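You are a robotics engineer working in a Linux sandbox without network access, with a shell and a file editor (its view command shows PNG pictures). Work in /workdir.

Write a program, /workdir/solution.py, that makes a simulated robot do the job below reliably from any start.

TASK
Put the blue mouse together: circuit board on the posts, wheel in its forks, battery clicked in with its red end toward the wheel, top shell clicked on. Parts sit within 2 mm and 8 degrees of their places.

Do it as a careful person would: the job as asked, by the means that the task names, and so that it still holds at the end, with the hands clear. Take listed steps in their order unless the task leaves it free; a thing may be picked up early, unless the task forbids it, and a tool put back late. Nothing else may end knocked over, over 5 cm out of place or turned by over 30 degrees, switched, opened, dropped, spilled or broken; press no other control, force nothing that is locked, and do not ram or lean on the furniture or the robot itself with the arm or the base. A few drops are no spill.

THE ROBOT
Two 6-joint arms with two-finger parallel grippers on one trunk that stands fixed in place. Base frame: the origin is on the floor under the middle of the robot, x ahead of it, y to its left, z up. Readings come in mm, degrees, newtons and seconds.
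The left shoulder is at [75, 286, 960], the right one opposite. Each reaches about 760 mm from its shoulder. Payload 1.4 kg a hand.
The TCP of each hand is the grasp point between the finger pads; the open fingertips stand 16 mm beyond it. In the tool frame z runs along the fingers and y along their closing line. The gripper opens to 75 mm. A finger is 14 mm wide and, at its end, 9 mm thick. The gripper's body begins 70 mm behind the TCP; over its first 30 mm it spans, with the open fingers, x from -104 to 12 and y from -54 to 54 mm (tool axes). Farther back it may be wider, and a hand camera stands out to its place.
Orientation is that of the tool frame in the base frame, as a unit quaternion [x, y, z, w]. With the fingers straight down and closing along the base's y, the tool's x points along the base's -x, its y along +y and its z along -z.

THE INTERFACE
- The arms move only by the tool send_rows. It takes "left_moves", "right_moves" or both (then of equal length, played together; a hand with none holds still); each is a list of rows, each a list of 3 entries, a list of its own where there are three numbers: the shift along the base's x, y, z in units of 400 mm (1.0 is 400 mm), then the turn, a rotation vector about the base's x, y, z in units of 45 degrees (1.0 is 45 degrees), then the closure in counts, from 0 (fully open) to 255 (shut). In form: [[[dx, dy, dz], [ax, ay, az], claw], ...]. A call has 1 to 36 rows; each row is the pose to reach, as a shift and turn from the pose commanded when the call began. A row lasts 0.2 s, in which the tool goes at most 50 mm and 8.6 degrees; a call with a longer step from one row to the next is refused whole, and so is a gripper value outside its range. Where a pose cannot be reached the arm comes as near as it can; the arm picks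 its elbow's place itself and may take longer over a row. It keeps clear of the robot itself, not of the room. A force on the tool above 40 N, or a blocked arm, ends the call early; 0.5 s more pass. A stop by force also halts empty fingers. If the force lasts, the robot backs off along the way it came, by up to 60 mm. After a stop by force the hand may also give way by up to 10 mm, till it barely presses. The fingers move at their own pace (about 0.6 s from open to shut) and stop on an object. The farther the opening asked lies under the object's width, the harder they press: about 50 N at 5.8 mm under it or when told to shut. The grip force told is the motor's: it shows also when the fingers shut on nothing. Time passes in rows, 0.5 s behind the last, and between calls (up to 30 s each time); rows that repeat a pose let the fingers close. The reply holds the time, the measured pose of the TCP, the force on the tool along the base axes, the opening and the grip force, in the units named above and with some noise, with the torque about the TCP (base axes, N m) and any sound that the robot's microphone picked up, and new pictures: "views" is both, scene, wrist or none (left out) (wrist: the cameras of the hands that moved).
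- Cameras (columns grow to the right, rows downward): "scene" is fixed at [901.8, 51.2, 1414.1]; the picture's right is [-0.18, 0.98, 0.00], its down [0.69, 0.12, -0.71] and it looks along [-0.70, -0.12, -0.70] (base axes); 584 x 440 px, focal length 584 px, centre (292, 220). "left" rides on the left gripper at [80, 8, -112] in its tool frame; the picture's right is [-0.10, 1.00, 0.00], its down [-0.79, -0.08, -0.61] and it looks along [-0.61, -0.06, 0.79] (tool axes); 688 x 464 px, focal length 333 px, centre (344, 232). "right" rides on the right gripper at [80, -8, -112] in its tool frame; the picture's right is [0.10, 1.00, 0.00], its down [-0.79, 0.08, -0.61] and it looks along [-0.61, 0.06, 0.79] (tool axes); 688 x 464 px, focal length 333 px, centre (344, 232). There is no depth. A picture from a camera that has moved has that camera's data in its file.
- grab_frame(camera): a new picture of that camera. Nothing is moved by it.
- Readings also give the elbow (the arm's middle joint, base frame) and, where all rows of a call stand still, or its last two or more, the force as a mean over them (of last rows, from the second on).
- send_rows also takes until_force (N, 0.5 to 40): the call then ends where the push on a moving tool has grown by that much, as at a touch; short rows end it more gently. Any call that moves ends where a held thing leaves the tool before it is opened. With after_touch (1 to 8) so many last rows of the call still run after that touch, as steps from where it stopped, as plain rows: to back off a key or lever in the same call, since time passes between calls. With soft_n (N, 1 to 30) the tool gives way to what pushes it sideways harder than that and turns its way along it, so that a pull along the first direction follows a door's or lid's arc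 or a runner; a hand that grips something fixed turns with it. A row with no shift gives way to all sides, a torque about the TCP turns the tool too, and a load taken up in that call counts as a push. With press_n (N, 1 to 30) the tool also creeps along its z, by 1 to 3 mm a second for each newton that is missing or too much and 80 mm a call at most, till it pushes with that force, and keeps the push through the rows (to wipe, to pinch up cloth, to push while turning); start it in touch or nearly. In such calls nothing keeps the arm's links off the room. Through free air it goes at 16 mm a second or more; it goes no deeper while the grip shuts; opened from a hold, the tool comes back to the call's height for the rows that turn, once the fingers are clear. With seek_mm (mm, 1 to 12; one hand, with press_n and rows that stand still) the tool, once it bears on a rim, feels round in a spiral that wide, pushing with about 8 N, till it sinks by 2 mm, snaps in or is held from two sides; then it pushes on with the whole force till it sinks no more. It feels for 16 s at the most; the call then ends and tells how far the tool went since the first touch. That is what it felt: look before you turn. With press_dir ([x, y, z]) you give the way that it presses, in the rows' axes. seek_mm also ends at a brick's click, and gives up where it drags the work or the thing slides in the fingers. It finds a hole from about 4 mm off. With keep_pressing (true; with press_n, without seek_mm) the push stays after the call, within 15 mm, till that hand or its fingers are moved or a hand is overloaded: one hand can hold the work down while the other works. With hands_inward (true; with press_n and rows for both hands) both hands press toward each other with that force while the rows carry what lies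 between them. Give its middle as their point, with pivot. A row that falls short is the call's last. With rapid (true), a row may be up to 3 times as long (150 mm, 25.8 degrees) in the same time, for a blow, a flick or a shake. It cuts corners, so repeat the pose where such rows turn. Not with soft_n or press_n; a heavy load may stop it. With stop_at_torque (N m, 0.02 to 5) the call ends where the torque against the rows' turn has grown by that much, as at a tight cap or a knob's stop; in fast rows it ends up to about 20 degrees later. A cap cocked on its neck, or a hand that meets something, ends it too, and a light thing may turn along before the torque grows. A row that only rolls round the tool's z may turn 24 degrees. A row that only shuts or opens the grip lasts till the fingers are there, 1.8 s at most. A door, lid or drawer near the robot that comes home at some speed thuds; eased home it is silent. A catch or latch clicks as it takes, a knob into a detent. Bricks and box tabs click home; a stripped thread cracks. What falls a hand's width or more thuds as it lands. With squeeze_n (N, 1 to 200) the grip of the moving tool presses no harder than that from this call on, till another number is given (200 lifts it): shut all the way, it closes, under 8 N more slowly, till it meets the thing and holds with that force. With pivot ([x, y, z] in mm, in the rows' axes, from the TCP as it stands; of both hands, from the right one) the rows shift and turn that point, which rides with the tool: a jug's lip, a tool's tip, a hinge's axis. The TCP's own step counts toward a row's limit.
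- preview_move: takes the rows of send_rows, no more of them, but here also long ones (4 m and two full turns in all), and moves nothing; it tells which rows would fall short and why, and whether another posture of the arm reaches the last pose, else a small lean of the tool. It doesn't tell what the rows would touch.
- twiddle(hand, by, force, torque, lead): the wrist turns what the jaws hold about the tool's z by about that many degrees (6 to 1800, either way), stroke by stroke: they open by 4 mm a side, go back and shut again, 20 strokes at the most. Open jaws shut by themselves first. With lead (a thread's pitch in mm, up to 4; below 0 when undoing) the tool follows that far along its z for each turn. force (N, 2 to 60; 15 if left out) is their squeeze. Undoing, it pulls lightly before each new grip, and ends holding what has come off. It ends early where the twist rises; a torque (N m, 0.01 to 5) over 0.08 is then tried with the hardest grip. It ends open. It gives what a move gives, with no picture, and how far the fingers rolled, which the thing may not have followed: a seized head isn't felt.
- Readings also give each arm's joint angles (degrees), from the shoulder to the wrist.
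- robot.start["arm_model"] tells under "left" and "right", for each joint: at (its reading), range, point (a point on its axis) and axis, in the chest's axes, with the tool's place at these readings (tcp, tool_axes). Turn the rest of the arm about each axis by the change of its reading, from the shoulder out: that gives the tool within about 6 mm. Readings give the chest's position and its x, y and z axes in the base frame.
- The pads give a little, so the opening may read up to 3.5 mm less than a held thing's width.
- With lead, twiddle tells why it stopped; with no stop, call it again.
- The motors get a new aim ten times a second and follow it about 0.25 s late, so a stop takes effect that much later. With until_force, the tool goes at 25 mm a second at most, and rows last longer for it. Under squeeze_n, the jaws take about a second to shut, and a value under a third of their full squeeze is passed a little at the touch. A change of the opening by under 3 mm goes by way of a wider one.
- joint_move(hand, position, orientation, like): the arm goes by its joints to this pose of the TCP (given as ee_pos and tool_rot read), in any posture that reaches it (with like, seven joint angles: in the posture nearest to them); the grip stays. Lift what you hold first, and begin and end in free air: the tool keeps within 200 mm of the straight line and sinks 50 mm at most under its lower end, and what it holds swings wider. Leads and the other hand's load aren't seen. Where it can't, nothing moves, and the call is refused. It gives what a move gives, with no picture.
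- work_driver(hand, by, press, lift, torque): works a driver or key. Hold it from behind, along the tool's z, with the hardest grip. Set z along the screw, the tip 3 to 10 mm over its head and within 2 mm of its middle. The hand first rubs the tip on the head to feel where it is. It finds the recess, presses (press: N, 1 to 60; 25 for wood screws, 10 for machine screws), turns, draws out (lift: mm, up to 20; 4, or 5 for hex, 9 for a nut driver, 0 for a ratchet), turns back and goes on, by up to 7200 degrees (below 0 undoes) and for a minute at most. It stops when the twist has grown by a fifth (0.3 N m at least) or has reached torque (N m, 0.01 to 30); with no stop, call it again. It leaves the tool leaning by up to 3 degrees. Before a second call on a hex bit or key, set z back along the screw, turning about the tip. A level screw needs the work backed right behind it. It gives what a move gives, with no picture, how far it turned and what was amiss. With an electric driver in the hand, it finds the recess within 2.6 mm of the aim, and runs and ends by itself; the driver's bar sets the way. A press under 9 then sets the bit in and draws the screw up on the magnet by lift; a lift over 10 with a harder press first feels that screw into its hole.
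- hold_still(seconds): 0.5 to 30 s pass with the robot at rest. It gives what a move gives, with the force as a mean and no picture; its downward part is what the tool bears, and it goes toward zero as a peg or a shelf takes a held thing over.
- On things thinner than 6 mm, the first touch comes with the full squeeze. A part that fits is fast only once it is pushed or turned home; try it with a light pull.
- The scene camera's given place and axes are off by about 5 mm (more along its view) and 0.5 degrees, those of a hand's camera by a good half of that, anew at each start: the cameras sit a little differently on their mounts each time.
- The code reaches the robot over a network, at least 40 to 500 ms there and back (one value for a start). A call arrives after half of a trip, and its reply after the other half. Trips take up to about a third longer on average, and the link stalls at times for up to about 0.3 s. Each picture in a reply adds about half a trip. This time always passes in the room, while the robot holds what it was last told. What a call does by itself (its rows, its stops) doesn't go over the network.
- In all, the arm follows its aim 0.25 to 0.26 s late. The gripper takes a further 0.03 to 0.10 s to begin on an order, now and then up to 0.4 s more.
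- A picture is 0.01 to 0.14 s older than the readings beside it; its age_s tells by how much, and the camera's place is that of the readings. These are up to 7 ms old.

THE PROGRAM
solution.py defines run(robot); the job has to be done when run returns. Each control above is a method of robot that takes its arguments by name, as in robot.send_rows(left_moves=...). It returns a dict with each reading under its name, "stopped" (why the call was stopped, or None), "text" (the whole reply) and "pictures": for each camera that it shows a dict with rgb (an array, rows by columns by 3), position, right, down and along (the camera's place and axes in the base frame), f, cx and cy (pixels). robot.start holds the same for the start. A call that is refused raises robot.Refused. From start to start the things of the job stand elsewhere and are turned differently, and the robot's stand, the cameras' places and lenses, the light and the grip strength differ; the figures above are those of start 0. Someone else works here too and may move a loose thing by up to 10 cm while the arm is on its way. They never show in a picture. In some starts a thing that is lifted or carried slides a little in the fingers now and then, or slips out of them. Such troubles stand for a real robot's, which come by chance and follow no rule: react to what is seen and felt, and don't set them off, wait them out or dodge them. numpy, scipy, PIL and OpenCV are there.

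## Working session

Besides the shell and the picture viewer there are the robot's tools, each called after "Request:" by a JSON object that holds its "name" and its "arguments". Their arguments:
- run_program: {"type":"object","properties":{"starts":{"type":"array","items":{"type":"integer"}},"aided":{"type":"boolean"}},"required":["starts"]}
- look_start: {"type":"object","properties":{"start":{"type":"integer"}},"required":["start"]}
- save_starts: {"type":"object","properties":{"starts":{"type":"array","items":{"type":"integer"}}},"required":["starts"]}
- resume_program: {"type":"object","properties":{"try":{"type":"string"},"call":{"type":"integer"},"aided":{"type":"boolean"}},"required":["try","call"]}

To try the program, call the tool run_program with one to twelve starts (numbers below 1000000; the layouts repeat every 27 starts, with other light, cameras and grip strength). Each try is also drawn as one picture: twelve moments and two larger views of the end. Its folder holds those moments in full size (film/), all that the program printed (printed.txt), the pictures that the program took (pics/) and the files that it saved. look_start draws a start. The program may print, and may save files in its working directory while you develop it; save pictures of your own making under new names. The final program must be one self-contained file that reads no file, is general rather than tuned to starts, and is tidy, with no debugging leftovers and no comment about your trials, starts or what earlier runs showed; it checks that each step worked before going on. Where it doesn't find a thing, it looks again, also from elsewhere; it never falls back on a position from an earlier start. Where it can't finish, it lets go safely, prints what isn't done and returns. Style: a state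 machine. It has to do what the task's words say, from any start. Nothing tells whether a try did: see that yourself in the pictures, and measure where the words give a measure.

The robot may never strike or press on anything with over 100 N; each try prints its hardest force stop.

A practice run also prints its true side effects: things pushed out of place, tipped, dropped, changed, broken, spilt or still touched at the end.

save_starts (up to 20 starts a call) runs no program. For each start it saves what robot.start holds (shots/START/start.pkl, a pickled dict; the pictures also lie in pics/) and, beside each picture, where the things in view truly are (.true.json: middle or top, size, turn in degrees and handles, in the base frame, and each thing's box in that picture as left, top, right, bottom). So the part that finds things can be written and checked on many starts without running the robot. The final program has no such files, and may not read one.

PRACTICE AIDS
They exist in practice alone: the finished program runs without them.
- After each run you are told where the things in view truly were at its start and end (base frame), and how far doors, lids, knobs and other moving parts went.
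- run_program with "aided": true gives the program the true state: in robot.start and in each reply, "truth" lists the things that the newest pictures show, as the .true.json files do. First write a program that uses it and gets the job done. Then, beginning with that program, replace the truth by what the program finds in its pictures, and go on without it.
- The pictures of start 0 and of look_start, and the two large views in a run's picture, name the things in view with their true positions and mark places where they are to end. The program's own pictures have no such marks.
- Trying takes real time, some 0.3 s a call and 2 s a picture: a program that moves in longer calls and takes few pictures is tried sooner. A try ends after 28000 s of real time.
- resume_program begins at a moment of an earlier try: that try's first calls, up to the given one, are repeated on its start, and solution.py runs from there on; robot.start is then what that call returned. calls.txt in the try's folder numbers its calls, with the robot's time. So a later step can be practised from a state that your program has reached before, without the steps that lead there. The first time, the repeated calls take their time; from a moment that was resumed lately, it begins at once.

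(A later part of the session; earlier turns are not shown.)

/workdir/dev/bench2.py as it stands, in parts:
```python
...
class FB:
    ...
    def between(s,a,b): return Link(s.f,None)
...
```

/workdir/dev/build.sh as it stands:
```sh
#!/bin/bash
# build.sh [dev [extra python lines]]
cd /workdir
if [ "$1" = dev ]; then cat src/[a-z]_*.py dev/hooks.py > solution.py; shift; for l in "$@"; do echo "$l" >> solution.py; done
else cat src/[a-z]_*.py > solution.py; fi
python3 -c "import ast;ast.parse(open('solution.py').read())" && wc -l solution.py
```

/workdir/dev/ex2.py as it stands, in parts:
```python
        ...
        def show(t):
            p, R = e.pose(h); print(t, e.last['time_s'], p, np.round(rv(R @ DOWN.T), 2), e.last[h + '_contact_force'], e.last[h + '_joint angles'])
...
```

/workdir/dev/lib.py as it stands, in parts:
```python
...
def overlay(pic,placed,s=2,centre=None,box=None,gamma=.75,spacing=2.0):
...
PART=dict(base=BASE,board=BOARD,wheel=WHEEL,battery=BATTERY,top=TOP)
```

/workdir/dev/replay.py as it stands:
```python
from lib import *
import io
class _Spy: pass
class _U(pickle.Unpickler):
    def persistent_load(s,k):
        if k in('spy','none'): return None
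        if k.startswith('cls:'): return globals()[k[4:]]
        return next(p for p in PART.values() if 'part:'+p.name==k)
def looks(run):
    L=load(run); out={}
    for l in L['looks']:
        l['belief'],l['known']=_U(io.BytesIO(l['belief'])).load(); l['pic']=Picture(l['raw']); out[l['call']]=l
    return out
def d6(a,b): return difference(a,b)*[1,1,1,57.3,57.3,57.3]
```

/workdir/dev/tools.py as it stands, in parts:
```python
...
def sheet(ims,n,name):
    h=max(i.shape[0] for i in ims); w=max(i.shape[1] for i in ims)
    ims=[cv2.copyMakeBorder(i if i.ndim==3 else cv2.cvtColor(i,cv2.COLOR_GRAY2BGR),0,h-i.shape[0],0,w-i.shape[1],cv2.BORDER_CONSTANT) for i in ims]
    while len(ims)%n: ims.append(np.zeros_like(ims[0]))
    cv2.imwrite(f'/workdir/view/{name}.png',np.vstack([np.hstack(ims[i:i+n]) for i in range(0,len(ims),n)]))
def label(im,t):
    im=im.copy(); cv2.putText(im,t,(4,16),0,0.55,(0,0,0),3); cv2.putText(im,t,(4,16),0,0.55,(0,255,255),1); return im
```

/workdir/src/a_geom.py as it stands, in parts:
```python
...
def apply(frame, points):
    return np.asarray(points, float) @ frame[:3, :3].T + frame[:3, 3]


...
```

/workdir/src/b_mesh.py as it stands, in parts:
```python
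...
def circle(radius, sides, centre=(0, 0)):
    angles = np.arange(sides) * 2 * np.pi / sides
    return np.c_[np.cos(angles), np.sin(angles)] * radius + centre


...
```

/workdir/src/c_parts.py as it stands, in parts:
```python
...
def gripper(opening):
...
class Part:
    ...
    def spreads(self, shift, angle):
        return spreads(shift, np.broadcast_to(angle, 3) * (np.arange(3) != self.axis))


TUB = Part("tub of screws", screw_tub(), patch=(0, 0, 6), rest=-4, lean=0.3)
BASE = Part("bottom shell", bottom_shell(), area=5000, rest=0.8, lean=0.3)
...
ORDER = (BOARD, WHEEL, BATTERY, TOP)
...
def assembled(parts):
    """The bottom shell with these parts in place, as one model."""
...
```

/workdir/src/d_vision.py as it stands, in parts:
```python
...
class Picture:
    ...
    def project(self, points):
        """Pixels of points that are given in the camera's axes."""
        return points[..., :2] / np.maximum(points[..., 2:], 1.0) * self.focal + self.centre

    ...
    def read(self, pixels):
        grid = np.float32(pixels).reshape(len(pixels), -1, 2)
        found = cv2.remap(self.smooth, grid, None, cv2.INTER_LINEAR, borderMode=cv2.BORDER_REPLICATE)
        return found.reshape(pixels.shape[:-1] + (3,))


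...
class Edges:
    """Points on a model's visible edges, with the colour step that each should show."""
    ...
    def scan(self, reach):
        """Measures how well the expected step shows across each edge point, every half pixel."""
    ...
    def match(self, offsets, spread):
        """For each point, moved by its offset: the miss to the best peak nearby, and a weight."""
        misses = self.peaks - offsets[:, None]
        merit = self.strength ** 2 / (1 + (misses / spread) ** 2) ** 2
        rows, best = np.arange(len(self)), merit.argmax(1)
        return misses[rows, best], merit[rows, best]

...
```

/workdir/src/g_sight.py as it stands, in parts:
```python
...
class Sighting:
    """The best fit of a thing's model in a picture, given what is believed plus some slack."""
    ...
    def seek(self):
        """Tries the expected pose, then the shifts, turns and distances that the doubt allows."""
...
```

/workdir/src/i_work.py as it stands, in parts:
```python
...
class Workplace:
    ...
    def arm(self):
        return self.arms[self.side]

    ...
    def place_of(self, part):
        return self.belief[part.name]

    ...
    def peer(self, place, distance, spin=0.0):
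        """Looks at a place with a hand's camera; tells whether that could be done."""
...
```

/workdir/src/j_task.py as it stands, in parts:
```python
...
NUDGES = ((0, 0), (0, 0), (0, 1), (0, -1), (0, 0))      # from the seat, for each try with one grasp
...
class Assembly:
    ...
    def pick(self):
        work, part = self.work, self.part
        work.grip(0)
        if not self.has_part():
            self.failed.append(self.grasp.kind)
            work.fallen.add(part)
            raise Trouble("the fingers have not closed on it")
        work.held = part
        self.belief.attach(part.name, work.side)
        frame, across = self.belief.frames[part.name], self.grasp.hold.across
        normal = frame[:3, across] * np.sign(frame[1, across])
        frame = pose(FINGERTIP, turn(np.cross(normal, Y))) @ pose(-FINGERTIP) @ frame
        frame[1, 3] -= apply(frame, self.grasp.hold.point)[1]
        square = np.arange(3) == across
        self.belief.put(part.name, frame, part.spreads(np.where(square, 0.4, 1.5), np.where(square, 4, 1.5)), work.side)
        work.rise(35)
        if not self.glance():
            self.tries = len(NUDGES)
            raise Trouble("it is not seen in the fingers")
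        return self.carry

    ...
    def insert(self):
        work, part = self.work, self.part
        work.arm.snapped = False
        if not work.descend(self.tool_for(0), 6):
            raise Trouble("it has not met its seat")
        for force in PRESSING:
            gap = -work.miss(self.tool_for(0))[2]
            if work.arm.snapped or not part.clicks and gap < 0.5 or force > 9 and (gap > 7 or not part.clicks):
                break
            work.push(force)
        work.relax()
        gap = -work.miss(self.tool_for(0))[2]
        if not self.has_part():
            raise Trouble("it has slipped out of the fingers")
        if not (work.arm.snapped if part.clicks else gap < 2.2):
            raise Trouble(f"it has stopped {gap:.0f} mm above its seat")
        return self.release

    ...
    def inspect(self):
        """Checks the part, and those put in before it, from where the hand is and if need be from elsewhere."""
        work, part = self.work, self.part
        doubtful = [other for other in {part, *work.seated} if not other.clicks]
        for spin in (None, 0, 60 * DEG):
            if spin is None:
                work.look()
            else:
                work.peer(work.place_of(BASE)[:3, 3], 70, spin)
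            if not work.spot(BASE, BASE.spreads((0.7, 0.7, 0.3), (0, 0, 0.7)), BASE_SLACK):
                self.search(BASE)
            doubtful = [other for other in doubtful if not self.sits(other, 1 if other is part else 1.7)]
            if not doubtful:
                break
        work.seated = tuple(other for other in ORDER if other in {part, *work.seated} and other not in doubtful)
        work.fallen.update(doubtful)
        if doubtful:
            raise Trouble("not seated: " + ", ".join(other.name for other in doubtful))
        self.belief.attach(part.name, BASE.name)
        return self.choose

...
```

```bash
cd /workdir && python3 - <<'EOF'
def sub(f,a,b,n=1):
    s=open(f).read(); assert s.count(a)>=1,(f,a); open(f,'w').write(s.replace(a,b) if n==0 else s.replace(a,b,n))
sub('src/j_task.py','self.tries = len(NUDGES)\n','self.tries = len(NUDGES) - 1\n',0)
sub('src/j_task.py','''            if work.arm.snapped or not part.clicks and gap < 0.5 or force > 9 and (gap > 7 or not part.clicks):
                break
''','''            seated = work.arm.snapped and force > 7 if part.clicks else gap < 0.5
            if seated or force > 9 and (gap > 7 or not part.clicks):
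                break
''')
sub('src/j_task.py',"work.peer(work.place_of(BASE)[:3, 3], 70, spin)","work.peer(self.home, 70, spin)")
EOF
cat > dev/sum.sh <<'EOF'
#!/bin/bash
# sum.sh RUN : one short digest for each start of a run
for d in /workdir/runs/$1*; do echo "--- $(basename $d): $(grep '^END' $d/detail.txt) | $(grep -E '^(The mouse|Not done)' $d/detail.txt)"; grep -E '^(Setback|Traceback)' $d/detail.txt | cut -c1-110 | uniq -c; done
EOF
cat > dev/log.sh <<'EOF'
#!/bin/bash
# log.sh RUNDIRPREFIX from to [all]
f=$(ls -d /workdir/runs/$1* | head -1)/detail.txt
if [ -n "$4" ]; then cat $f; else grep -v "^    shift" $f; fi | sed 's/  */ /g; s/\[ /[/g; s/ [0-9.]*s$//' | cut -c1-150 | sed -n "/$2/,/$3/p"
EOF
chmod +x dev/*.sh; dev/build.sh dev
```

```text
1892 solution.py
```

Request:
{"name": "run_program", "arguments": {"starts": [27,28,29,31,37,53]}}

```text
start 27: the program ran to its end; ended at 426 s after 221 calls; force stops 0; side effects: none; picture: runs/020_start27/film.png
truly, at the start (base frame, mm): mouse circuit board middle [544.0, -49.0, 776.0], turned 112.0 degrees; orange scroll wheel middle [350.0, 53.0, 777.0], turned -45.0 degrees; mouse battery middle [425.0, -72.0, 771.0], turned -45.0 degrees; blue top shell middle [470.0, -117.0, 778.0], turned -45.0 degrees; mouse bottom shell middle [375.0, -21.0, 772.0], turned -45.0 degrees; shallow service tray middle [378.0, -25.0, 770.0], turned -45.0 degrees; 6 mm case screw middle [429.0, 136.0, 767.0], turned -145.0 degrees; 8 mm case screw middle [417.0, 157.0, 769.0], turned -135.0 degrees; yellow screwdriver middle [271.0, 269.0, 766.0], turned 129.0 degrees; 8 mm case screw middle [442.0, 118.0, 767.0], turned 60.0 degrees; 6 mm case screw middle [432.0, 152.0, 767.0], turned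 -123.0 degrees; 8 mm case screw middle [447.0, 123.0, 767.0], turned -108.0 degrees; 6 mm case screw middle [418.0, 177.0, 767.0], turned 114.0 degrees; 8 mm case screw middle [445.0, 133.0, 768.0], turned 166.0 degrees; 8 mm case screw middle [446.0, 144.0, 772.0], turned 153.0 degrees; 5 mm case screw middle [456.0, 106.0, 767.0], turned 149.0 degrees
truly, at the end (base frame, mm): mouse circuit board middle [396.0, 6.0, 779.0], turned -43.0 degrees; orange scroll wheel middle [400.0, 10.0, 785.0], turned -43.0 degrees; mouse battery middle [361.0, -31.0, 774.0], turned -44.0 degrees; blue top shell middle [376.0, -15.0, 786.0], turned -43.0 degrees; green screwdriver middle [262.0, 421.0, 771.0], turned 43.0 degrees; yellow screwdriver middle [271.0, 269.0, 766.0], turned 129.0 degrees; smartphone middle [351.0, 289.0, 764.0], turned -55.0 degrees; memory stick middle [503.0, 309.0, 823.0], turned -130.0 degrees; 6 mm case screw middle [418.0, 177.0, 767.0], turned 114.0 degrees; 6 mm case screw middle [431.0, 177.0, 767.0], turned 51.0 degrees; 8 mm case screw middle [417.0, 157.0, 769.0], turned -135.0 degrees; memory stick middle [515.0, 311.0, 820.0], turned 51.0 degrees; 6 mm case screw middle [426.0, 167.0, 767.0], turned 163.0 degrees; 6 mm case screw middle [452.0, 209.0, 767.0], turned 36.0 degrees; 6 mm case screw middle [446.0, 182.0, 767.0], turned -83.0 degrees; 6 mm case screw middle [433.0, 162.0, 768.0], turned 48.0 degrees
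The mouse is put together.
END calls 221 t=426 cpu=60

start 28: the program ran to its end; ended at 448 s after 249 calls; force stops 0; side effects: none; picture: runs/020_start28/film.png
truly, at the start (base frame, mm): mouse circuit board middle [459.0, 96.0, 777.0], turned -155.0 degrees; orange scroll wheel middle [456.0, 18.0, 777.0], turned -45.0 degrees; mouse battery middle [532.0, -107.0, 771.0], turned -45.0 degrees; blue top shell middle [576.0, -152.0, 778.0], turned -45.0 degrees; mouse bottom shell middle [481.0, -56.0, 772.0], turned -45.0 degrees; shallow service tray middle [484.0, -60.0, 770.0], turned -45.0 degrees; yellow screwdriver middle [377.0, 234.0, 766.0], turned 129.0 degrees; 8 mm case screw middle [523.0, 122.0, 769.0], turned -135.0 degrees; smartphone middle [457.0, 254.0, 764.0], turned -55.0 degrees; green screwdriver middle [368.0, 386.0, 771.0], turned 43.0 degrees; 6 mm case screw middle [535.0, 100.0, 767.0], turned -145.0 degrees; 6 mm case screw middle [538.0, 117.0, 767.0], turned -123.0 degrees; 6 mm case screw middle [542.0, 110.0, 767.0], turned 129.0 degrees; 8 mm case screw middle [548.0, 83.0, 767.0], turned 60.0 degrees; 8 mm case screw middle [551.0, 98.0, 768.0], turned 166.0 degrees; 8 mm case screw middle [553.0, 88.0, 767.0], turned -108.0 degrees
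truly, at the end (base frame, mm): mouse circuit board middle [498.0, -42.0, 779.0], turned -44.0 degrees; orange scroll wheel middle [502.0, -37.0, 785.0], turned -43.0 degrees; mouse battery middle [464.0, -78.0, 774.0], turned -43.0 degrees; blue top shell middle [480.0, -62.0, 786.0], turned -44.0 degrees; green screwdriver middle [368.0, 386.0, 771.0], turned 43.0 degrees; yellow screwdriver middle [377.0, 234.0, 766.0], turned 129.0 degrees; smartphone middle [457.0, 254.0, 764.0], turned -55.0 degrees; keyboard tray middle [91.0, 374.0, 653.0], slid to 0.0 (shut 0.0, open 240.0); 8 mm case screw middle [523.0, 122.0, 769.0], turned -135.0 degrees; mouse bottom shell middle [480.0, -62.0, 772.0], turned -44.0 degrees; 6 mm case screw middle [538.0, 117.0, 767.0], turned -123.0 degrees; shallow service tray middle [486.0, -60.0, 770.0], turned -45.0 degrees; 6 mm case screw middle [542.0, 110.0, 767.0], turned 129.0 degrees; 6 mm case screw middle [535.0, 100.0, 767.0], turned -145.0 degrees; screw tub middle [570.0, 120.0, 787.0], turned -45.0 degrees; memory stick middle [639.0, 246.0, 827.0], turned 52.0 degrees
truly, parts that move: keyboard tray slides from 0 (shut) to 240 (open) mm: 0 at the start, 0 to 0 on the way, 0 at the end
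Setback with the circuit board: it is not seen where it lay.
Setback with the top shell: the arm was stopped: stopped in row 6 (right hand): the held thing left the tool; the commanded pose is now the measured one.
The mouse is put together.
END calls 249 t=448 cpu=79

start 29: the program ran to its end; ended at 524 s after 124 calls; force stops 0; side effects: none; picture: runs/020_start29/film.png
truly, at the start (base frame, mm): mouse circuit board middle [482.0, 229.0, 775.0], turned 62.0 degrees; orange scroll wheel middle [421.0, 195.0, 777.0], turned -45.0 degrees; mouse battery middle [496.0, 70.0, 771.0], turned -45.0 degrees; blue top shell middle [541.0, 25.0, 778.0], turned -45.0 degrees; yellow screwdriver middle [342.0, 410.0, 766.0], turned 129.0 degrees; mouse bottom shell middle [445.0, 120.0, 772.0], turned -45.0 degrees; shallow service tray middle [449.0, 117.0, 770.0], turned -45.0 degrees; smartphone middle [422.0, 431.0, 764.0], turned -55.0 degrees; screw tub middle [535.0, 297.0, 787.0], turned -45.0 degrees; green screwdriver middle [333.0, 563.0, 771.0], turned 43.0 degrees; bench drawer middle [428.0, 195.0, 661.0], slid to 0.0 (shut 0.0, open 300.0); eraser middle [424.0, 520.0, 764.0], turned -43.0 degrees; memory stick middle [574.0, 450.0, 823.0], turned -130.0 degrees; memory stick middle [604.0, 423.0, 827.0], turned 51.0 degrees; memory stick middle [586.0, 452.0, 820.0], turned 51.0 degrees; wired mouse middle [497.0, 523.0, 779.0], turned -57.0 degrees
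truly, at the end (base frame, mm): mouse circuit board middle [482.0, 229.0, 775.0], turned 62.0 degrees; orange scroll wheel middle [421.0, 195.0, 777.0], turned -45.0 degrees; mouse battery middle [496.0, 70.0, 771.0], turned -45.0 degrees; blue top shell middle [541.0, 25.0, 778.0], turned -45.0 degrees; yellow screwdriver middle [342.0, 410.0, 766.0], turned 129.0 degrees; green screwdriver middle [333.0, 563.0, 771.0], turned 43.0 degrees; smartphone middle [422.0, 431.0, 764.0], turned -55.0 degrees; mouse bottom shell middle [445.0, 120.0, 772.0], turned -45.0 degrees; eraser middle [424.0, 520.0, 764.0], turned -43.0 degrees; screw tub middle [535.0, 297.0, 787.0], turned -45.0 degrees; shallow service tray middle [449.0, 117.0, 770.0], turned -45.0 degrees; 5 mm case screw middle [539.0, 271.0, 767.0], turned 176.0 degrees; 5 mm case screw middle [547.0, 288.0, 767.0], turned -16.0 degrees; 5 mm case screw middle [548.0, 280.0, 768.0], turned 106.0 degrees; 5 mm case screw middle [549.0, 273.0, 767.0], turned -1.0 degrees; 8 mm case screw middle [555.0, 302.0, 770.0], turned -50.0 degrees
truly, parts that move: bench drawer slides from 0 (shut) to 300 (open) mm: 0 at the start, 0 to 0 on the way, 0 at the end
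Setback with the circuit board: it is not seen where it lay.
Setback with the circuit board: it is not seen where it lay.
Setback with the circuit board: it is not seen where it lay.
Setback with the circuit board: it is not seen where it lay.
Setback with the circuit board: it is not seen where it lay.
Setback with the circuit board: it is not seen where it lay.
Setback with the circuit board: it is not seen where it lay.
Setback with the circuit board: it is not seen where it lay.
Setback with the circuit board: it is not seen where it lay.
Setback with the circuit board: it is not seen where it lay.
Setback with the circuit board: it is not seen where it lay.
Setback with the circuit board: it is not seen where it lay.
Setback with the circuit board: the circuit board was not found.
Not done: circuit board, wheel, battery, top shell.
END calls 124 t=523 cpu=261

start 31: the program ran to its end; ended at 621 s after 334 calls; force stops 0; side effects: none; picture: runs/020_start31/film.png
truly, at the start (base frame, mm): mouse circuit board middle [256.0, 174.0, 775.0], turned 24.0 degrees; orange scroll wheel middle [421.0, 195.0, 777.0], turned -45.0 degrees; mouse battery middle [496.0, 70.0, 771.0], turned -45.0 degrees; blue top shell middle [534.0, 10.0, 778.0], turned 123.0 degrees; yellow screwdriver middle [342.0, 410.0, 766.0], turned 129.0 degrees; mouse bottom shell middle [445.0, 120.0, 772.0], turned -45.0 degrees; shallow service tray middle [449.0, 117.0, 770.0], turned -45.0 degrees; 8 mm case screw middle [488.0, 299.0, 769.0], turned -135.0 degrees; 6 mm case screw middle [500.0, 277.0, 767.0], turned -145.0 degrees; 8 mm case screw middle [513.0, 259.0, 767.0], turned 60.0 degrees; 8 mm case screw middle [517.0, 264.0, 767.0], turned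 -108.0 degrees; 8 mm case screw middle [515.0, 275.0, 768.0], turned 166.0 degrees; 8 mm case screw middle [517.0, 286.0, 772.0], turned 153.0 degrees; 6 mm case screw middle [501.0, 318.0, 767.0], turned 51.0 degrees; 8 mm case screw middle [526.0, 281.0, 773.0], turned -108.0 degrees; 8 mm case screw middle [529.0, 285.0, 772.0], turned -133.0 degrees
truly, at the end (base frame, mm): orange scroll wheel middle [469.0, 144.0, 785.0], turned -45.0 degrees; blue top shell middle [446.0, 120.0, 786.0], turned -44.0 degrees; yellow screwdriver middle [342.0, 410.0, 766.0], turned 129.0 degrees; smartphone middle [422.0, 431.0, 764.0], turned -55.0 degrees; green screwdriver middle [333.0, 563.0, 771.0], turned 43.0 degrees; 8 mm case screw middle [488.0, 299.0, 769.0], turned -135.0 degrees; 6 mm case screw middle [501.0, 318.0, 767.0], turned 51.0 degrees; 6 mm case screw middle [500.0, 277.0, 767.0], turned -145.0 degrees; 8 mm case screw middle [517.0, 286.0, 772.0], turned 153.0 degrees; 6 mm case screw middle [516.0, 323.0, 767.0], turned -83.0 degrees; 8 mm case screw middle [515.0, 275.0, 768.0], turned 166.0 degrees; 8 mm case screw middle [517.0, 264.0, 767.0], turned -108.0 degrees; 8 mm case screw middle [513.0, 259.0, 767.0], turned 60.0 degrees; 8 mm case screw middle [526.0, 281.0, 773.0], turned -108.0 degrees; mouse bottom shell middle [446.0, 120.0, 772.0], turned -44.0 degrees; 8 mm case screw middle [529.0, 285.0, 772.0], turned -133.0 degrees
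truly, parts that move: bench drawer slides from 0 (shut) to 300 (open) mm: 0 at the start, 0 to 0 on the way, 0 at the end
Setback with the circuit board: it has stopped 4 mm above its seat.
Setback with the circuit board: it has stopped 6 mm above its seat.
Setback with the circuit board: it has stopped 5 mm above its seat.
Setback with the wheel: the wheel was not found.
Setback with the wheel: the fingers have not closed on it.
Setback with the wheel: the fingers have not closed on it.
Setback with the wheel: the fingers have not closed on it.
Setback with the wheel: the fingers have not closed on it.
The mouse is put together.
END calls 334 t=621 cpu=143

start 37: the program ran to its end; ended at 356 s after 191 calls; force stops 0; side effects: none; picture: runs/020_start37/film.png
truly, at the start (base frame, mm): mouse circuit board middle [360.0, 66.0, 775.0], turned -50.0 degrees; orange scroll wheel middle [421.0, 195.0, 777.0], turned -45.0 degrees; mouse battery middle [496.0, 70.0, 771.0], turned -45.0 degrees; blue top shell middle [541.0, 25.0, 778.0], turned -45.0 degrees; yellow screwdriver middle [342.0, 410.0, 766.0], turned 129.0 degrees; mouse bottom shell middle [445.0, 120.0, 772.0], turned -45.0 degrees; shallow service tray middle [449.0, 117.0, 770.0], turned -45.0 degrees; smartphone middle [422.0, 431.0, 764.0], turned -55.0 degrees; 6 mm case screw middle [516.0, 323.0, 767.0], turned -83.0 degrees; 6 mm case screw middle [520.0, 309.0, 767.0], turned 91.0 degrees; screw tub middle [535.0, 297.0, 787.0], turned -45.0 degrees; 8 mm case screw middle [537.0, 292.0, 773.0], turned 155.0 degrees; 6 mm case screw middle [532.0, 328.0, 767.0], turned 125.0 degrees; green screwdriver middle [333.0, 563.0, 771.0], turned 43.0 degrees;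 bench drawer middle [428.0, 195.0, 661.0], slid to 0.0 (shut 0.0, open 300.0); eraser middle [424.0, 520.0, 764.0], turned -43.0 degrees
truly, at the end (base frame, mm): orange scroll wheel middle [469.0, 146.0, 785.0], turned -46.0 degrees; blue top shell middle [446.0, 122.0, 786.0], turned -45.0 degrees; yellow screwdriver middle [342.0, 410.0, 766.0], turned 129.0 degrees; smartphone middle [422.0, 431.0, 764.0], turned -55.0 degrees; mouse bottom shell middle [446.0, 122.0, 772.0], turned -46.0 degrees; screw tub middle [535.0, 297.0, 787.0], turned -45.0 degrees; shallow service tray middle [449.0, 117.0, 770.0], turned -45.0 degrees; bench drawer middle [428.0, 195.0, 661.0], slid to 0.0 (shut 0.0, open 300.0)
truly, parts that move: bench drawer slides from 0 (shut) to 300 (open) mm: 0 at the start, 0 to 0 on the way, 0 at the end; Enter key slides from 0 (shut) to 4 (open) mm: -0 at the start, -0 to -0 on the way, -0 at the end
Setback with the wheel: the fingers have not closed on it.
The mouse is put together.
END calls 191 t=356 cpu=47

start 53: the program ran to its end; ended at 823 s after 392 calls; force stops 0; side effects: none; picture: runs/020_start53/film.png
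truly, at the start (base frame, mm): mouse circuit board middle [366.0, 82.0, 777.0], turned 140.0 degrees; orange scroll wheel middle [456.0, 18.0, 777.0], turned -45.0 degrees; mouse battery middle [532.0, -107.0, 771.0], turned -45.0 degrees; blue top shell middle [580.0, -163.0, 778.0], turned -39.0 degrees; yellow screwdriver middle [377.0, 234.0, 766.0], turned 129.0 degrees; smartphone middle [457.0, 254.0, 764.0], turned -55.0 degrees; green screwdriver middle [368.0, 386.0, 771.0], turned 43.0 degrees; screw tub middle [570.0, 120.0, 787.0], turned -45.0 degrees; mouse bottom shell middle [481.0, -56.0, 772.0], turned -45.0 degrees; shallow service tray middle [484.0, -60.0, 770.0], turned -45.0 degrees; eraser middle [459.0, 344.0, 764.0], turned -43.0 degrees; memory stick middle [609.0, 274.0, 823.0], turned -130.0 degrees; wired mouse middle [532.0, 346.0, 779.0], turned -57.0 degrees; bench drawer middle [463.0, 18.0, 661.0], slid to 0.0 (shut 0.0, open 300.0); memory stick middle [621.0, 276.0, 820.0], turned 51.0 degrees; memory stick middle [639.0, 246.0, 827.0], turned 52.0 degrees
truly, at the end (base frame, mm): mouse circuit board middle [496.0, -39.0, 779.0], turned -46.0 degrees; orange scroll wheel middle [500.0, -35.0, 785.0], turned -46.0 degrees; mouse battery middle [460.0, -74.0, 774.0], turned -45.0 degrees; blue top shell middle [578.0, -162.0, 778.0], turned -39.0 degrees; green screwdriver middle [368.0, 386.0, 771.0], turned 43.0 degrees; keyboard receiver middle [286.0, 477.0, 789.0], turned 138.0 degrees; monitor plug middle [348.0, 465.0, 767.0], turned 34.0 degrees; yellow screwdriver middle [377.0, 234.0, 766.0], turned 129.0 degrees; eraser middle [459.0, 344.0, 764.0], turned -43.0 degrees; smartphone middle [457.0, 254.0, 764.0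], turned -55.0 degrees; keypad phone middle [482.0, 407.0, 766.0], turned -58.0 degrees; processor cooler middle [224.0, 589.0, 802.0], turned -42.0 degrees; wired mouse middle [532.0, 346.0, 779.0], turned -57.0 degrees; fitted mainboard middle [244.0, 623.0, 788.0], turned -42.0 degrees; keyboard tray middle [91.0, 374.0, 653.0], slid to 0.0 (shut 0.0, open 240.0); memory stick middle [503.0, 481.0, 762.0], turned -101.0 degrees
truly, parts that move: bench drawer slides from 0 (shut) to 300 (open) mm: 0 at the start, 0 to 0 on the way, 0 at the end; keyboard tray slides from 0 (shut) to 240 (open) mm: 0 at the start, 0 to 0 on the way, 0 at the end
Setback with the wheel: the fingers have not closed on it.
Setback with the wheel: the fingers have not closed on it.
Setback with the battery: not seated: circuit board.
Setback with the circuit board: the circuit board was not found.
Setback with the circuit board: the circuit board was not found.
Setback with the circuit board: the circuit board was not found.
Setback with the circuit board: the circuit board was not found.
Setback with the circuit board: the circuit board was not found.
Setback with the circuit board: the circuit board was not found.
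Setback with the circuit board: the circuit board was not found.
Setback with the circuit board: the circuit board was not found.
Setback with the circuit board: the circuit board was not found.
Setback with the circuit board: the circuit board was not found.
Setback with the circuit board: the circuit board was not found.
Setback with the circuit board: the circuit board was not found.
Setback with the circuit board: the circuit board was not found.
Not done: circuit board, top shell.
END calls 392 t=823 cpu=223
```

```bash
cd /workdir; dev/log.sh 020_start29 '== survey' 'XXX' | head -48
```

```text
== survey bottom shell #0 t=0 cpu=0
 recognise tub of screws [559.2 293.7 766. ] 0.65 n243 [539.1 295.4 751.5]
 tub of screws ok *0.67 s1.3 d17.2 n246 [535.9 296.9 753.7]
 travel #1 right [250. -310. 980.] miss [-0.4 1. -0. ] q [-2. -8. 112. 76. 91. -2.] F [0.8 0.5 0.1]
 travel #2 left [426.4 124.2 955.2] miss [2.1 0.2 -1.3] q [26. 31. 70. 69. 90. 1.] F [-2.4 0.7 -1.2]
 look #3 left camera fingers 0.39 s0.8 d3.0 n248
 recognise bottom shell [444.1 118.2 772.3] 0.56 n645 [452.5 118.8 762.1]
 bottom shell ok *0.56 s0.4 d2.5 n642 [450.4 118. 759.7]
 travel #4 left [449. 118.7 868.3] miss [-0.5 1.3 -3.9] q [25. 49. 59. 71. 90. 0.] F [-0.1 0.2 0.8]
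 look #5 left camera fingers *0.62 s1.3 d3.0 n247
 recognise bottom shell [442.7 122.7 772.3] 0.61 n808 [448.7 120.1 759.9]
 bottom shell ok *0.61 s0.3 d0.3 n807 [449. 120. 760.3]
 recognise circuit board [478.1 221.2 773.2] 0.40 n392 [484.7 226.6 760.1]
 circuit board NO 0.40 s0.4 d2.9 n389 [-49.8 71.7 -3. -18.8 14.6 105.7]
 recognise wheel [423.5 193.2 777. ] 0.41 n116 [424.4 195.4 769.9]
 wheel ok *0.42 s0.7 d2.9 n111 [-69.9 2.2 -10.3 -0. 0.4 0.2]
 recognise battery [509. 83.8 771. ] 0.70 n77 [502.3 68.3 761.8]
 battery ok *0.70 s1.1 d5.4 n77 [73.9 22.9 -6.5 0.5 -0. 0.6]
 recognise top shell [540.1 37.8 778. ] 0.70 n188 [543.1 26.6 761.5]
 top shell ok *0.70 s0.6 d0.8 n187 [133.7 -0.8 -6.9 -1.1 1.3 -0.8]
 bottom shell ok *0.77 s0.7 d5.2 n243 [449.6 119.2 759.9]
== choose bottom shell #5 t=12 cpu=15
== find circuit board #5 t=12 cpu=15
 travel #6 left [483.6 229. 869.3] miss [0. 0.1 -0.9] q [10. 49. 59. 72. 91. -0.] F [-0.5 0.3 -0.1]
 look #7 left camera fingers 0.50 s0.5 d0.1 n247
 recognise circuit board [479.2 224.3 773.2] 0.42 n356 [484.1 225.3 760. ]
 recognise circuit board [485.2 228.8 768.3] 0.42 n351 [484.5 225.2 758.9]
 circuit board ok *0.41 s0.5 d2.4 n352 [-50.2 71.8 -5.1 -18.7 15.3 105.5]
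 wheel ok *0.38 s0.8 d1.3 n125 | 0.39 s0.5 d2.9 n125 [-69.9 2.1 -10.3 -0. 0.3 0.3]
 battery ok *0.62 s1.1 d1.5 n91 [74.1 22.9 -6.7 0.4 0.1 0.5]
 top shell ok *0.72 s2.4 d3.9 n217 [135.8 -0.2 -9. -0.6 0.7 -0.5]
 tub of screws NO 0.34 s3.8 d6.8 n659 [534.1 299.1 753.8]
== plan circuit board #7 t=28 cpu=29
== reach circuit board #7 t=28 cpu=34 ('left', (0, 6, 8), 1, -1, 15, 0, 'stopover')
 grip #8 23.0 -> 23.1 0.1 F [0.4 0.1 -0.1]
 travel #9 left [484.8 234.6 831.9] miss [-1.9 -1.3 -4.9] q [13. 39. 84. 59. 85. -105.] F [0.2 0.2 0.8]
 look #10 left camera fingers *0.61 s0.7 d0.2 n235
 circuit board NO 0.21 s2.4 d5.2 n250 | 0.22 s1.0 d5.5 n251 [-49.9 73.1 -4.2 -19. 15.1 105.4]
Setback with the circuit board: it is not seen where it lay.
== recover circuit board #10 t=53 cpu=34
 exert #11 0 went [-0.7 0.9 0.5] lead [0.7 -1. -0.5] F [-1. 0.2 -0.4] op 23.1 
 grip #12 23.0 -> 23.1 0.0 F [-1. 0.7 -0.1]
== choose circuit board #12 t=57 cpu=34
== find circuit board #12 t=57 cpu=34
 travel #13 left [486.7 229. 868.6] miss [0.1 0.8 -1. ] q [10. 49. 59. 72. 91. 0.] F [-3.7 0.4 -0.7]
 look #14 left camera fingers 0.49 s0.6 d0.1 n247
 recognise circuit board [480.1 225.7 773.2] 0.42 n354 [486. 226.7 759.5]
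 recognise circuit board [488.3 228.8 767.6] 0.42 n359 [486.1 226.6 759.1]
```

View /workdir/runs/020_start29/fits0.jpg

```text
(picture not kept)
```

```bash
cd /workdir/dev && cat > show.py <<'EOF'
import sys
from replay import *
# show.py RUN part call call ... : believed pose before the look, and the free fit
run,name=sys.argv[1:3]; L=looks(run); part=PART[name]; ims=[]
for c in map(int,sys.argv[3:]):
    l=L[c]; b=l['belief']; pic=l['pic']; side=l['camera'].split()[0]
    model=assembled(tuple(p for p in ORDER if p.name in l['seated'])) if part is BASE else part.model
    others=[(gripper(b.arms[side].opening),b.between(l['camera'],side).frame)]
    others+=[(p.model,b.between(l['camera'],p.name).frame) for p in (TUB,BASE,*ORDER) if p.name in l['known'] and p is not part and not (part is BASE and p.name in l['seated'])]
    s=Sighting(b,pic,l['camera'],part.name,model,others,part.spreads(3,4)).seek()
    cen=pic.project(apply(s.fit.frame,part.centre)); z=float(np.clip(300/(model.length*pic.focal/s.fit.frame[2,3]),1.2,4))
    ims.append(label(overlay(pic,[],z,cen,(420,400)),'%d'%c))
    im=overlay(pic,[],z,cen,(420,400)); e=Edges(pic,model,s.fit.frame,others); lo=cen-np.array((420,400))/2/z
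    if len(e):
        e.scan(3); w=e.match(np.zeros(len(e)),1.2)[1]
        for u,ww in zip((e.pixels-lo)*z,w): cv2.circle(im,tuple(np.round(u*8).astype(int)),7,(0,255,0) if ww>0.2 else (0,0,255),-1,cv2.LINE_AA,3)
    ims.append(label(im,'%.2f s%.1f'%(s.score,s.surprise)))
sheet(ims,4,'a')
EOF
grep -E "look #" ../runs/020_start29/detail.txt | awk '{print $2}' | tr '\n' ' '; python3 show.py 020_start29 board 7 10 17 24
```

```text
#3 #5 #7 #10 #14 #17 #22 #26 #30 #33 #37 #40 #44 #47 #52 #56 #60 #63 #67 #70 #74 #77 #82 #86 #90 #93 #97 #101 #104 #107 #109 #112 #114 #117 #119 #122 Traceback (most recent call last):
  File "/workdir/dev/show.py", line 6, in <module>
    l=L[c]; b=l['belief']; pic=l['pic']; side=l['camera'].split()[0]
      ~^^^
KeyError: 24
```

View /workdir/view/a.png

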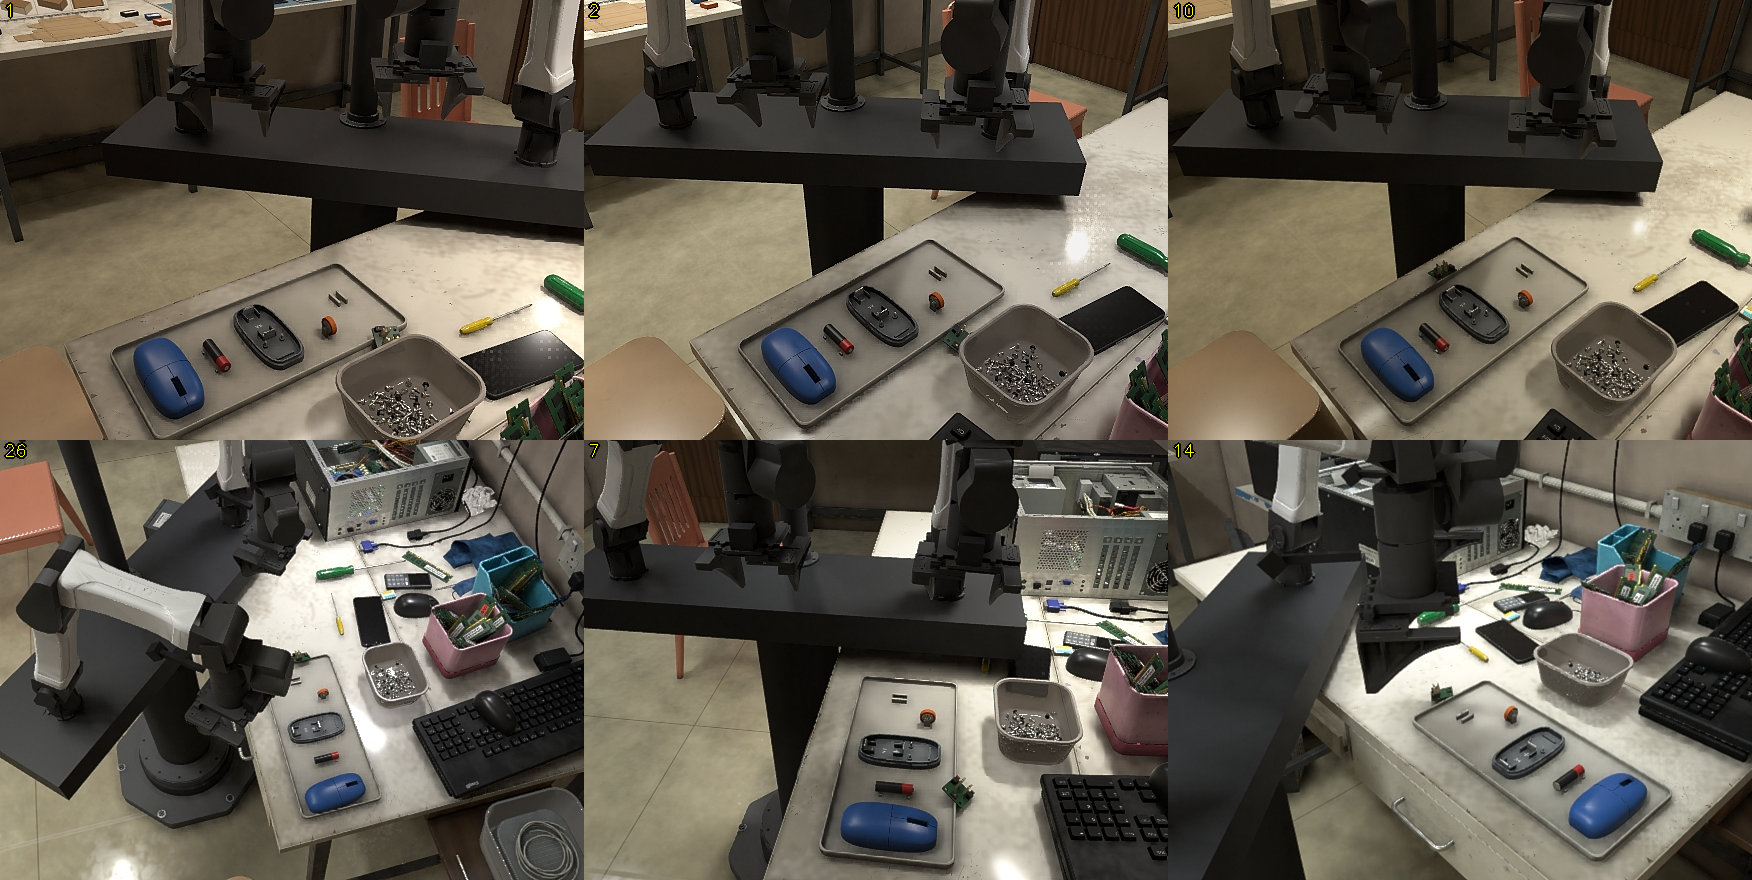

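```bash
cd /workdir/dev && python3 show.py 020_start29 board 7 10 17 26 && cp ../view/a.png ../view/b.png
```

```text
(no output)
```

View /workdir/view/b.png

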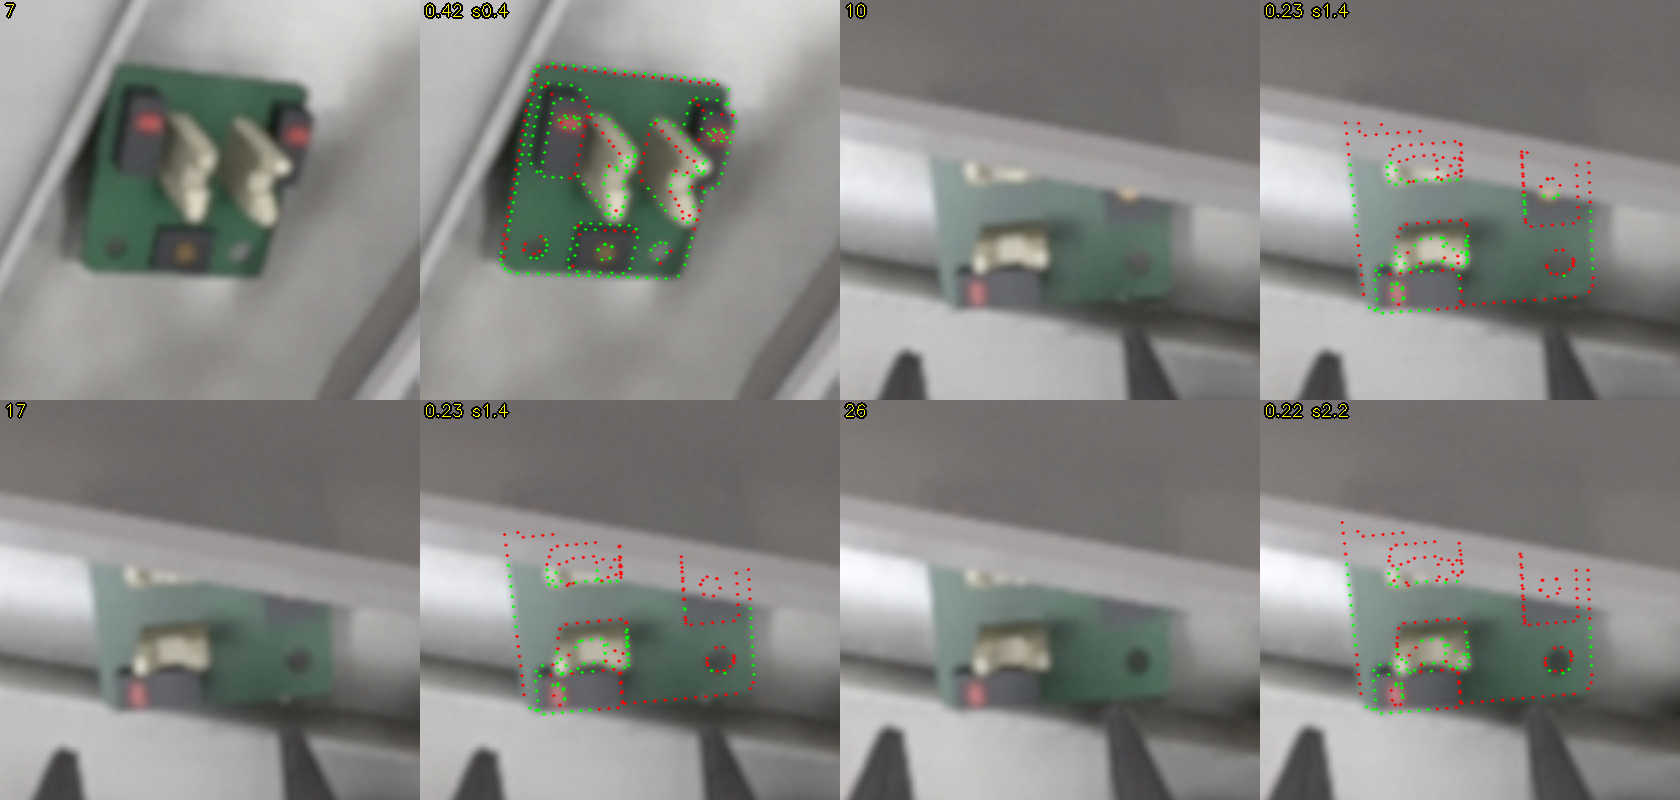

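```bash
cd /workdir && dev/log.sh 020_start53 '== find wheel' '== carry wheel' | grep -v -E "battery|top shell|tub of|travel" | head -50; echo ......;  dev/log.sh 020_start53 '== inspect' '== choose' | grep -v travel | head -50
```

```text
== find wheel #55 t=111 cpu=30
 look #57 right camera fingers 0.55 s0.8 d0.2 n247
 recognise wheel [462.6 20.7 777. ] 0.45 n90 [463.5 22.1 776.4]
 recognise wheel [462. 16.5 777.3] 0.42 n100 [463.7 22.3 776.1]
 wheel ok *0.43 s0.4 d1.8 n100 [-72.1 6.6 -8.9 -0. 0.4 0.1]
== plan wheel #57 t=116 cpu=31
== reach wheel #57 t=116 cpu=32 ('right', (0, 0, 5.2), 0, -1, -15, 0, '')
 grip #58 24.2 -> 24.1 0.1 F [0.1 -0.3 -0.2]
 look #60 right camera fingers *0.60 s0.9 d0.3 n235
 wheel ok *0.46 s1.2 d2.1 n113 | 0.43 s0.4 d2.3 n115 [-70.9 4.3 -10.2 -0. 0.4 0.2]
 look #64 right camera fingers *0.62 s0.9 d0.3 n235
 wheel ok *0.44 s1.2 d1.2 n114 | 0.45 s0.3 d1.4 n112 [-71. 4.5 -10.2 -0.1 0.4 0.3]
 look #67 right camera fingers *0.63 s0.8 d0.3 n235
 wheel ok 0.41 s1.2 d1.0 n126 | *0.44 s0.3 d1.2 n117 [-71.8 5.3 -10.4 -0.1 1.1 0.6]
== pick wheel #68 t=133 cpu=34
 grip #69 0.0 -> 14.7 58.2 F [1.4 1.3 0.9]
Setback with the wheel: the fingers have not closed on it.
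== recover wheel #69 t=134 cpu=34
 exert #70 0 went [0.5 -0.2 0.2] lead [-0.5 0.2 -0.2] F [0.1 0.2 -0.7] op 14.7 
 grip #71 24.2 -> 24.6 0.1 F [1.8 1.3 -0.1]
== choose wheel #72 t=139 cpu=34
== find wheel #72 t=139 cpu=34
 look #74 right camera fingers 0.53 s1.7 d0.8 n255
 recognise wheel [462. 17.9 777. ] 0.45 n93 [464.3 20.7 773.8]
 recognise wheel [462.5 20.2 777.3] 0.45 n88 [464.3 20.7 773.7]
 wheel ok *0.44 s0.9 d8.7 n94 [-70.9 7.1 -11.4 -0.1 0.6 0.2]
== plan wheel #74 t=142 cpu=39
== reach wheel #74 t=142 cpu=39 ('right', (0, 0, 5.2), 0, -1, -15, 0, '')
 grip #75 24.2 -> 24.0 0.0 F [-0.1 -0.2 -0. ]
 look #77 right camera fingers *0.60 s0.7 d0.2 n236
 wheel ok *0.48 s0.4 d1.1 n112 | 0.49 s0.2 d1.4 n104 [-70.7 5.1 -11.4 -0.1 0.7 0.2]
 look #80 right camera fingers *0.63 s0.7 d0.2 n235
 wheel ok *0.42 s1.0 d1.1 n118 | 0.43 s0.2 d1.1 n116 [-70.9 5. -11.1 -0.1 1. 0.3]
 look #83 right camera fingers *0.62 s0.5 d0.2 n236
 wheel ok *0.40 s1.5 d1.0 n130 | 0.40 s0.2 d1.0 n126 [-71. 5.1 -11. -0.1 1. 0.3]
== pick wheel #84 t=161 cpu=41
 grip #85 0.0 -> 15.6 57.8 F [1.4 1. 0.2]
Setback with the wheel: the fingers have not closed on it.
== recover wheel #85 t=162 cpu=41
 exert #86 0 went [0. -0.1 0.1] lead [-0. 0.1 -0.1] F [1.3 0.6 -0.3] op 15.6 
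 grip #87 24.2 -> 24.4 0.0 F [1.8 1. -0. ]
== choose wheel #88 t=167 cpu=41
== find wheel #88 t=167 cpu=41
 look #90 right camera fingers *0.70 s0.8 d0.4 n252
 recognise wheel [455.7 21.2 777. ] 0.46 n99 [458.3 23. 772.2]
 recognise wheel [462.7 19.5 776.9] 0.47 n101 [458.3 23.3 772. ]
 wheel ok *0.46 s1.0 d9.8 n104 [-76.4 4.5 -12.4 -0.1 0.6 0.3]
== plan wheel #90 t=170 cpu=46
== reach wheel #90 t=170 cpu=47 ('right', (0, 0, 5.2), 0, -1, -15, 0, '')
 grip #91 24.2 -> 23.7 0.1 F [3.5 2. 0. ]
......
== inspect circuit board #52 t=105 cpu=26
 look #53 right camera fingers *0.82 s1.7 d1.1 n249
 bottom shell ok *0.60 s1.5 d1.7 n821 [485.3 -56.7 764.9]
 circuit board NO 0.27 s0.6 d0.7 n365 | 0.27 s0.3 d0.8 n366 [0.3 -0.3 -1.3 -0.2 0.2 0.1]
 look #55 right camera fingers *0.79 s0.8 d0.3 n246
 bottom shell ok *0.55 s2.3 d4.9 n760 | 0.55 s1.2 d4.8 n763 [485.9 -57.4 764.9]
 circuit board ok *0.36 s0.5 d0.8 n283 | 0.36 s0.3 d1.1 n281 [0.6 0.2 -0.9 -0.1 1. 0.4]
== choose circuit board #55 t=111 cpu=30
== inspect wheel #133 t=238 cpu=53
 look #134 right camera fingers *0.61 s1.0 d0.5 n248
 bottom shell ok *0.52 s2.1 d2.5 n941 | 0.52 s0.8 d2.5 n943 [485.5 -59. 763. ]
 wheel ok *0.59 s0.9 d1.4 n112 [-0.6 1.8 -2.5 0.7 -0.3 0.2]
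 circuit board ok *0.33 s1.2 d0.9 n338 | 0.33 s0.3 d1.1 n338 [0.4 -0.3 -0.2 -0.1 0.1 0.2]
== choose wheel #134 t=238 cpu=55
== inspect battery #176 t=308 cpu=66
 look #177 right camera fingers *0.81 s1.2 d0.6 n249
 bottom shell ok *0.48 s1.5 d1.0 n1111 | 0.48 s0.8 d1.0 n1106 [483.5 -56.8 766.5]
 wheel ok *0.54 s2.0 d2.3 n97 | 0.56 s0.5 d1.8 n94 [-0.5 0.9 -0.5 0.8 0.5 0.2]
 circuit board NO 0.29 s0.2 d0.1 n242 | 0.31 s0.3 d0.9 n241 [0.4 -0.2 -0.1 0. 0.3 0.2]
 look #179 right camera fingers *0.81 s1.0 d0.5 n249
 bottom shell ok *0.53 s0.6 d0.8 n1117 | 0.53 s0.6 d0.8 n1119 [483.5 -56.8 766.3]
 circuit board NO 0.31 s0.5 d0.3 n260 | 0.32 s0.3 d1.4 n260 [0.4 -0.2 -0.1 0. 0.3 0.2]
 look #181 right camera fingers *0.81 s0.9 d0.4 n250
 bottom shell ok *0.56 s1.8 d3.4 n1170 [482.4 -56.7 766.3]
 circuit board NO 0.32 s0.7 d0.5 n245 | 0.33 s0.2 d0.3 n242 [0.4 -0.2 -0.1 -0. 0.3 0.2]
Setback with the battery: not seated: circuit board.
== recover battery #181 t=320 cpu=75
 exert #182 0 went [-0.7 -0.5 -1.9] lead [0.6 0.5 1.9] F [2.6 1.6 -0.3] op 75.2 
 exert #183 0 went [-1.2 -0.9 -1.7] lead [1.1 0.8 1.7] F [2.3 1. 0.1] op 75.2 
 exert #184 0 went [-0.9 -0.3 -1. ] lead [0.9 0.3 1. ] F [1. 0.5 0.4] op 75.2 
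 grip #185 24.9 -> 25.5 0.1 F [-2. -1. -0.3]
== choose battery #185 t=328 cpu=75
```

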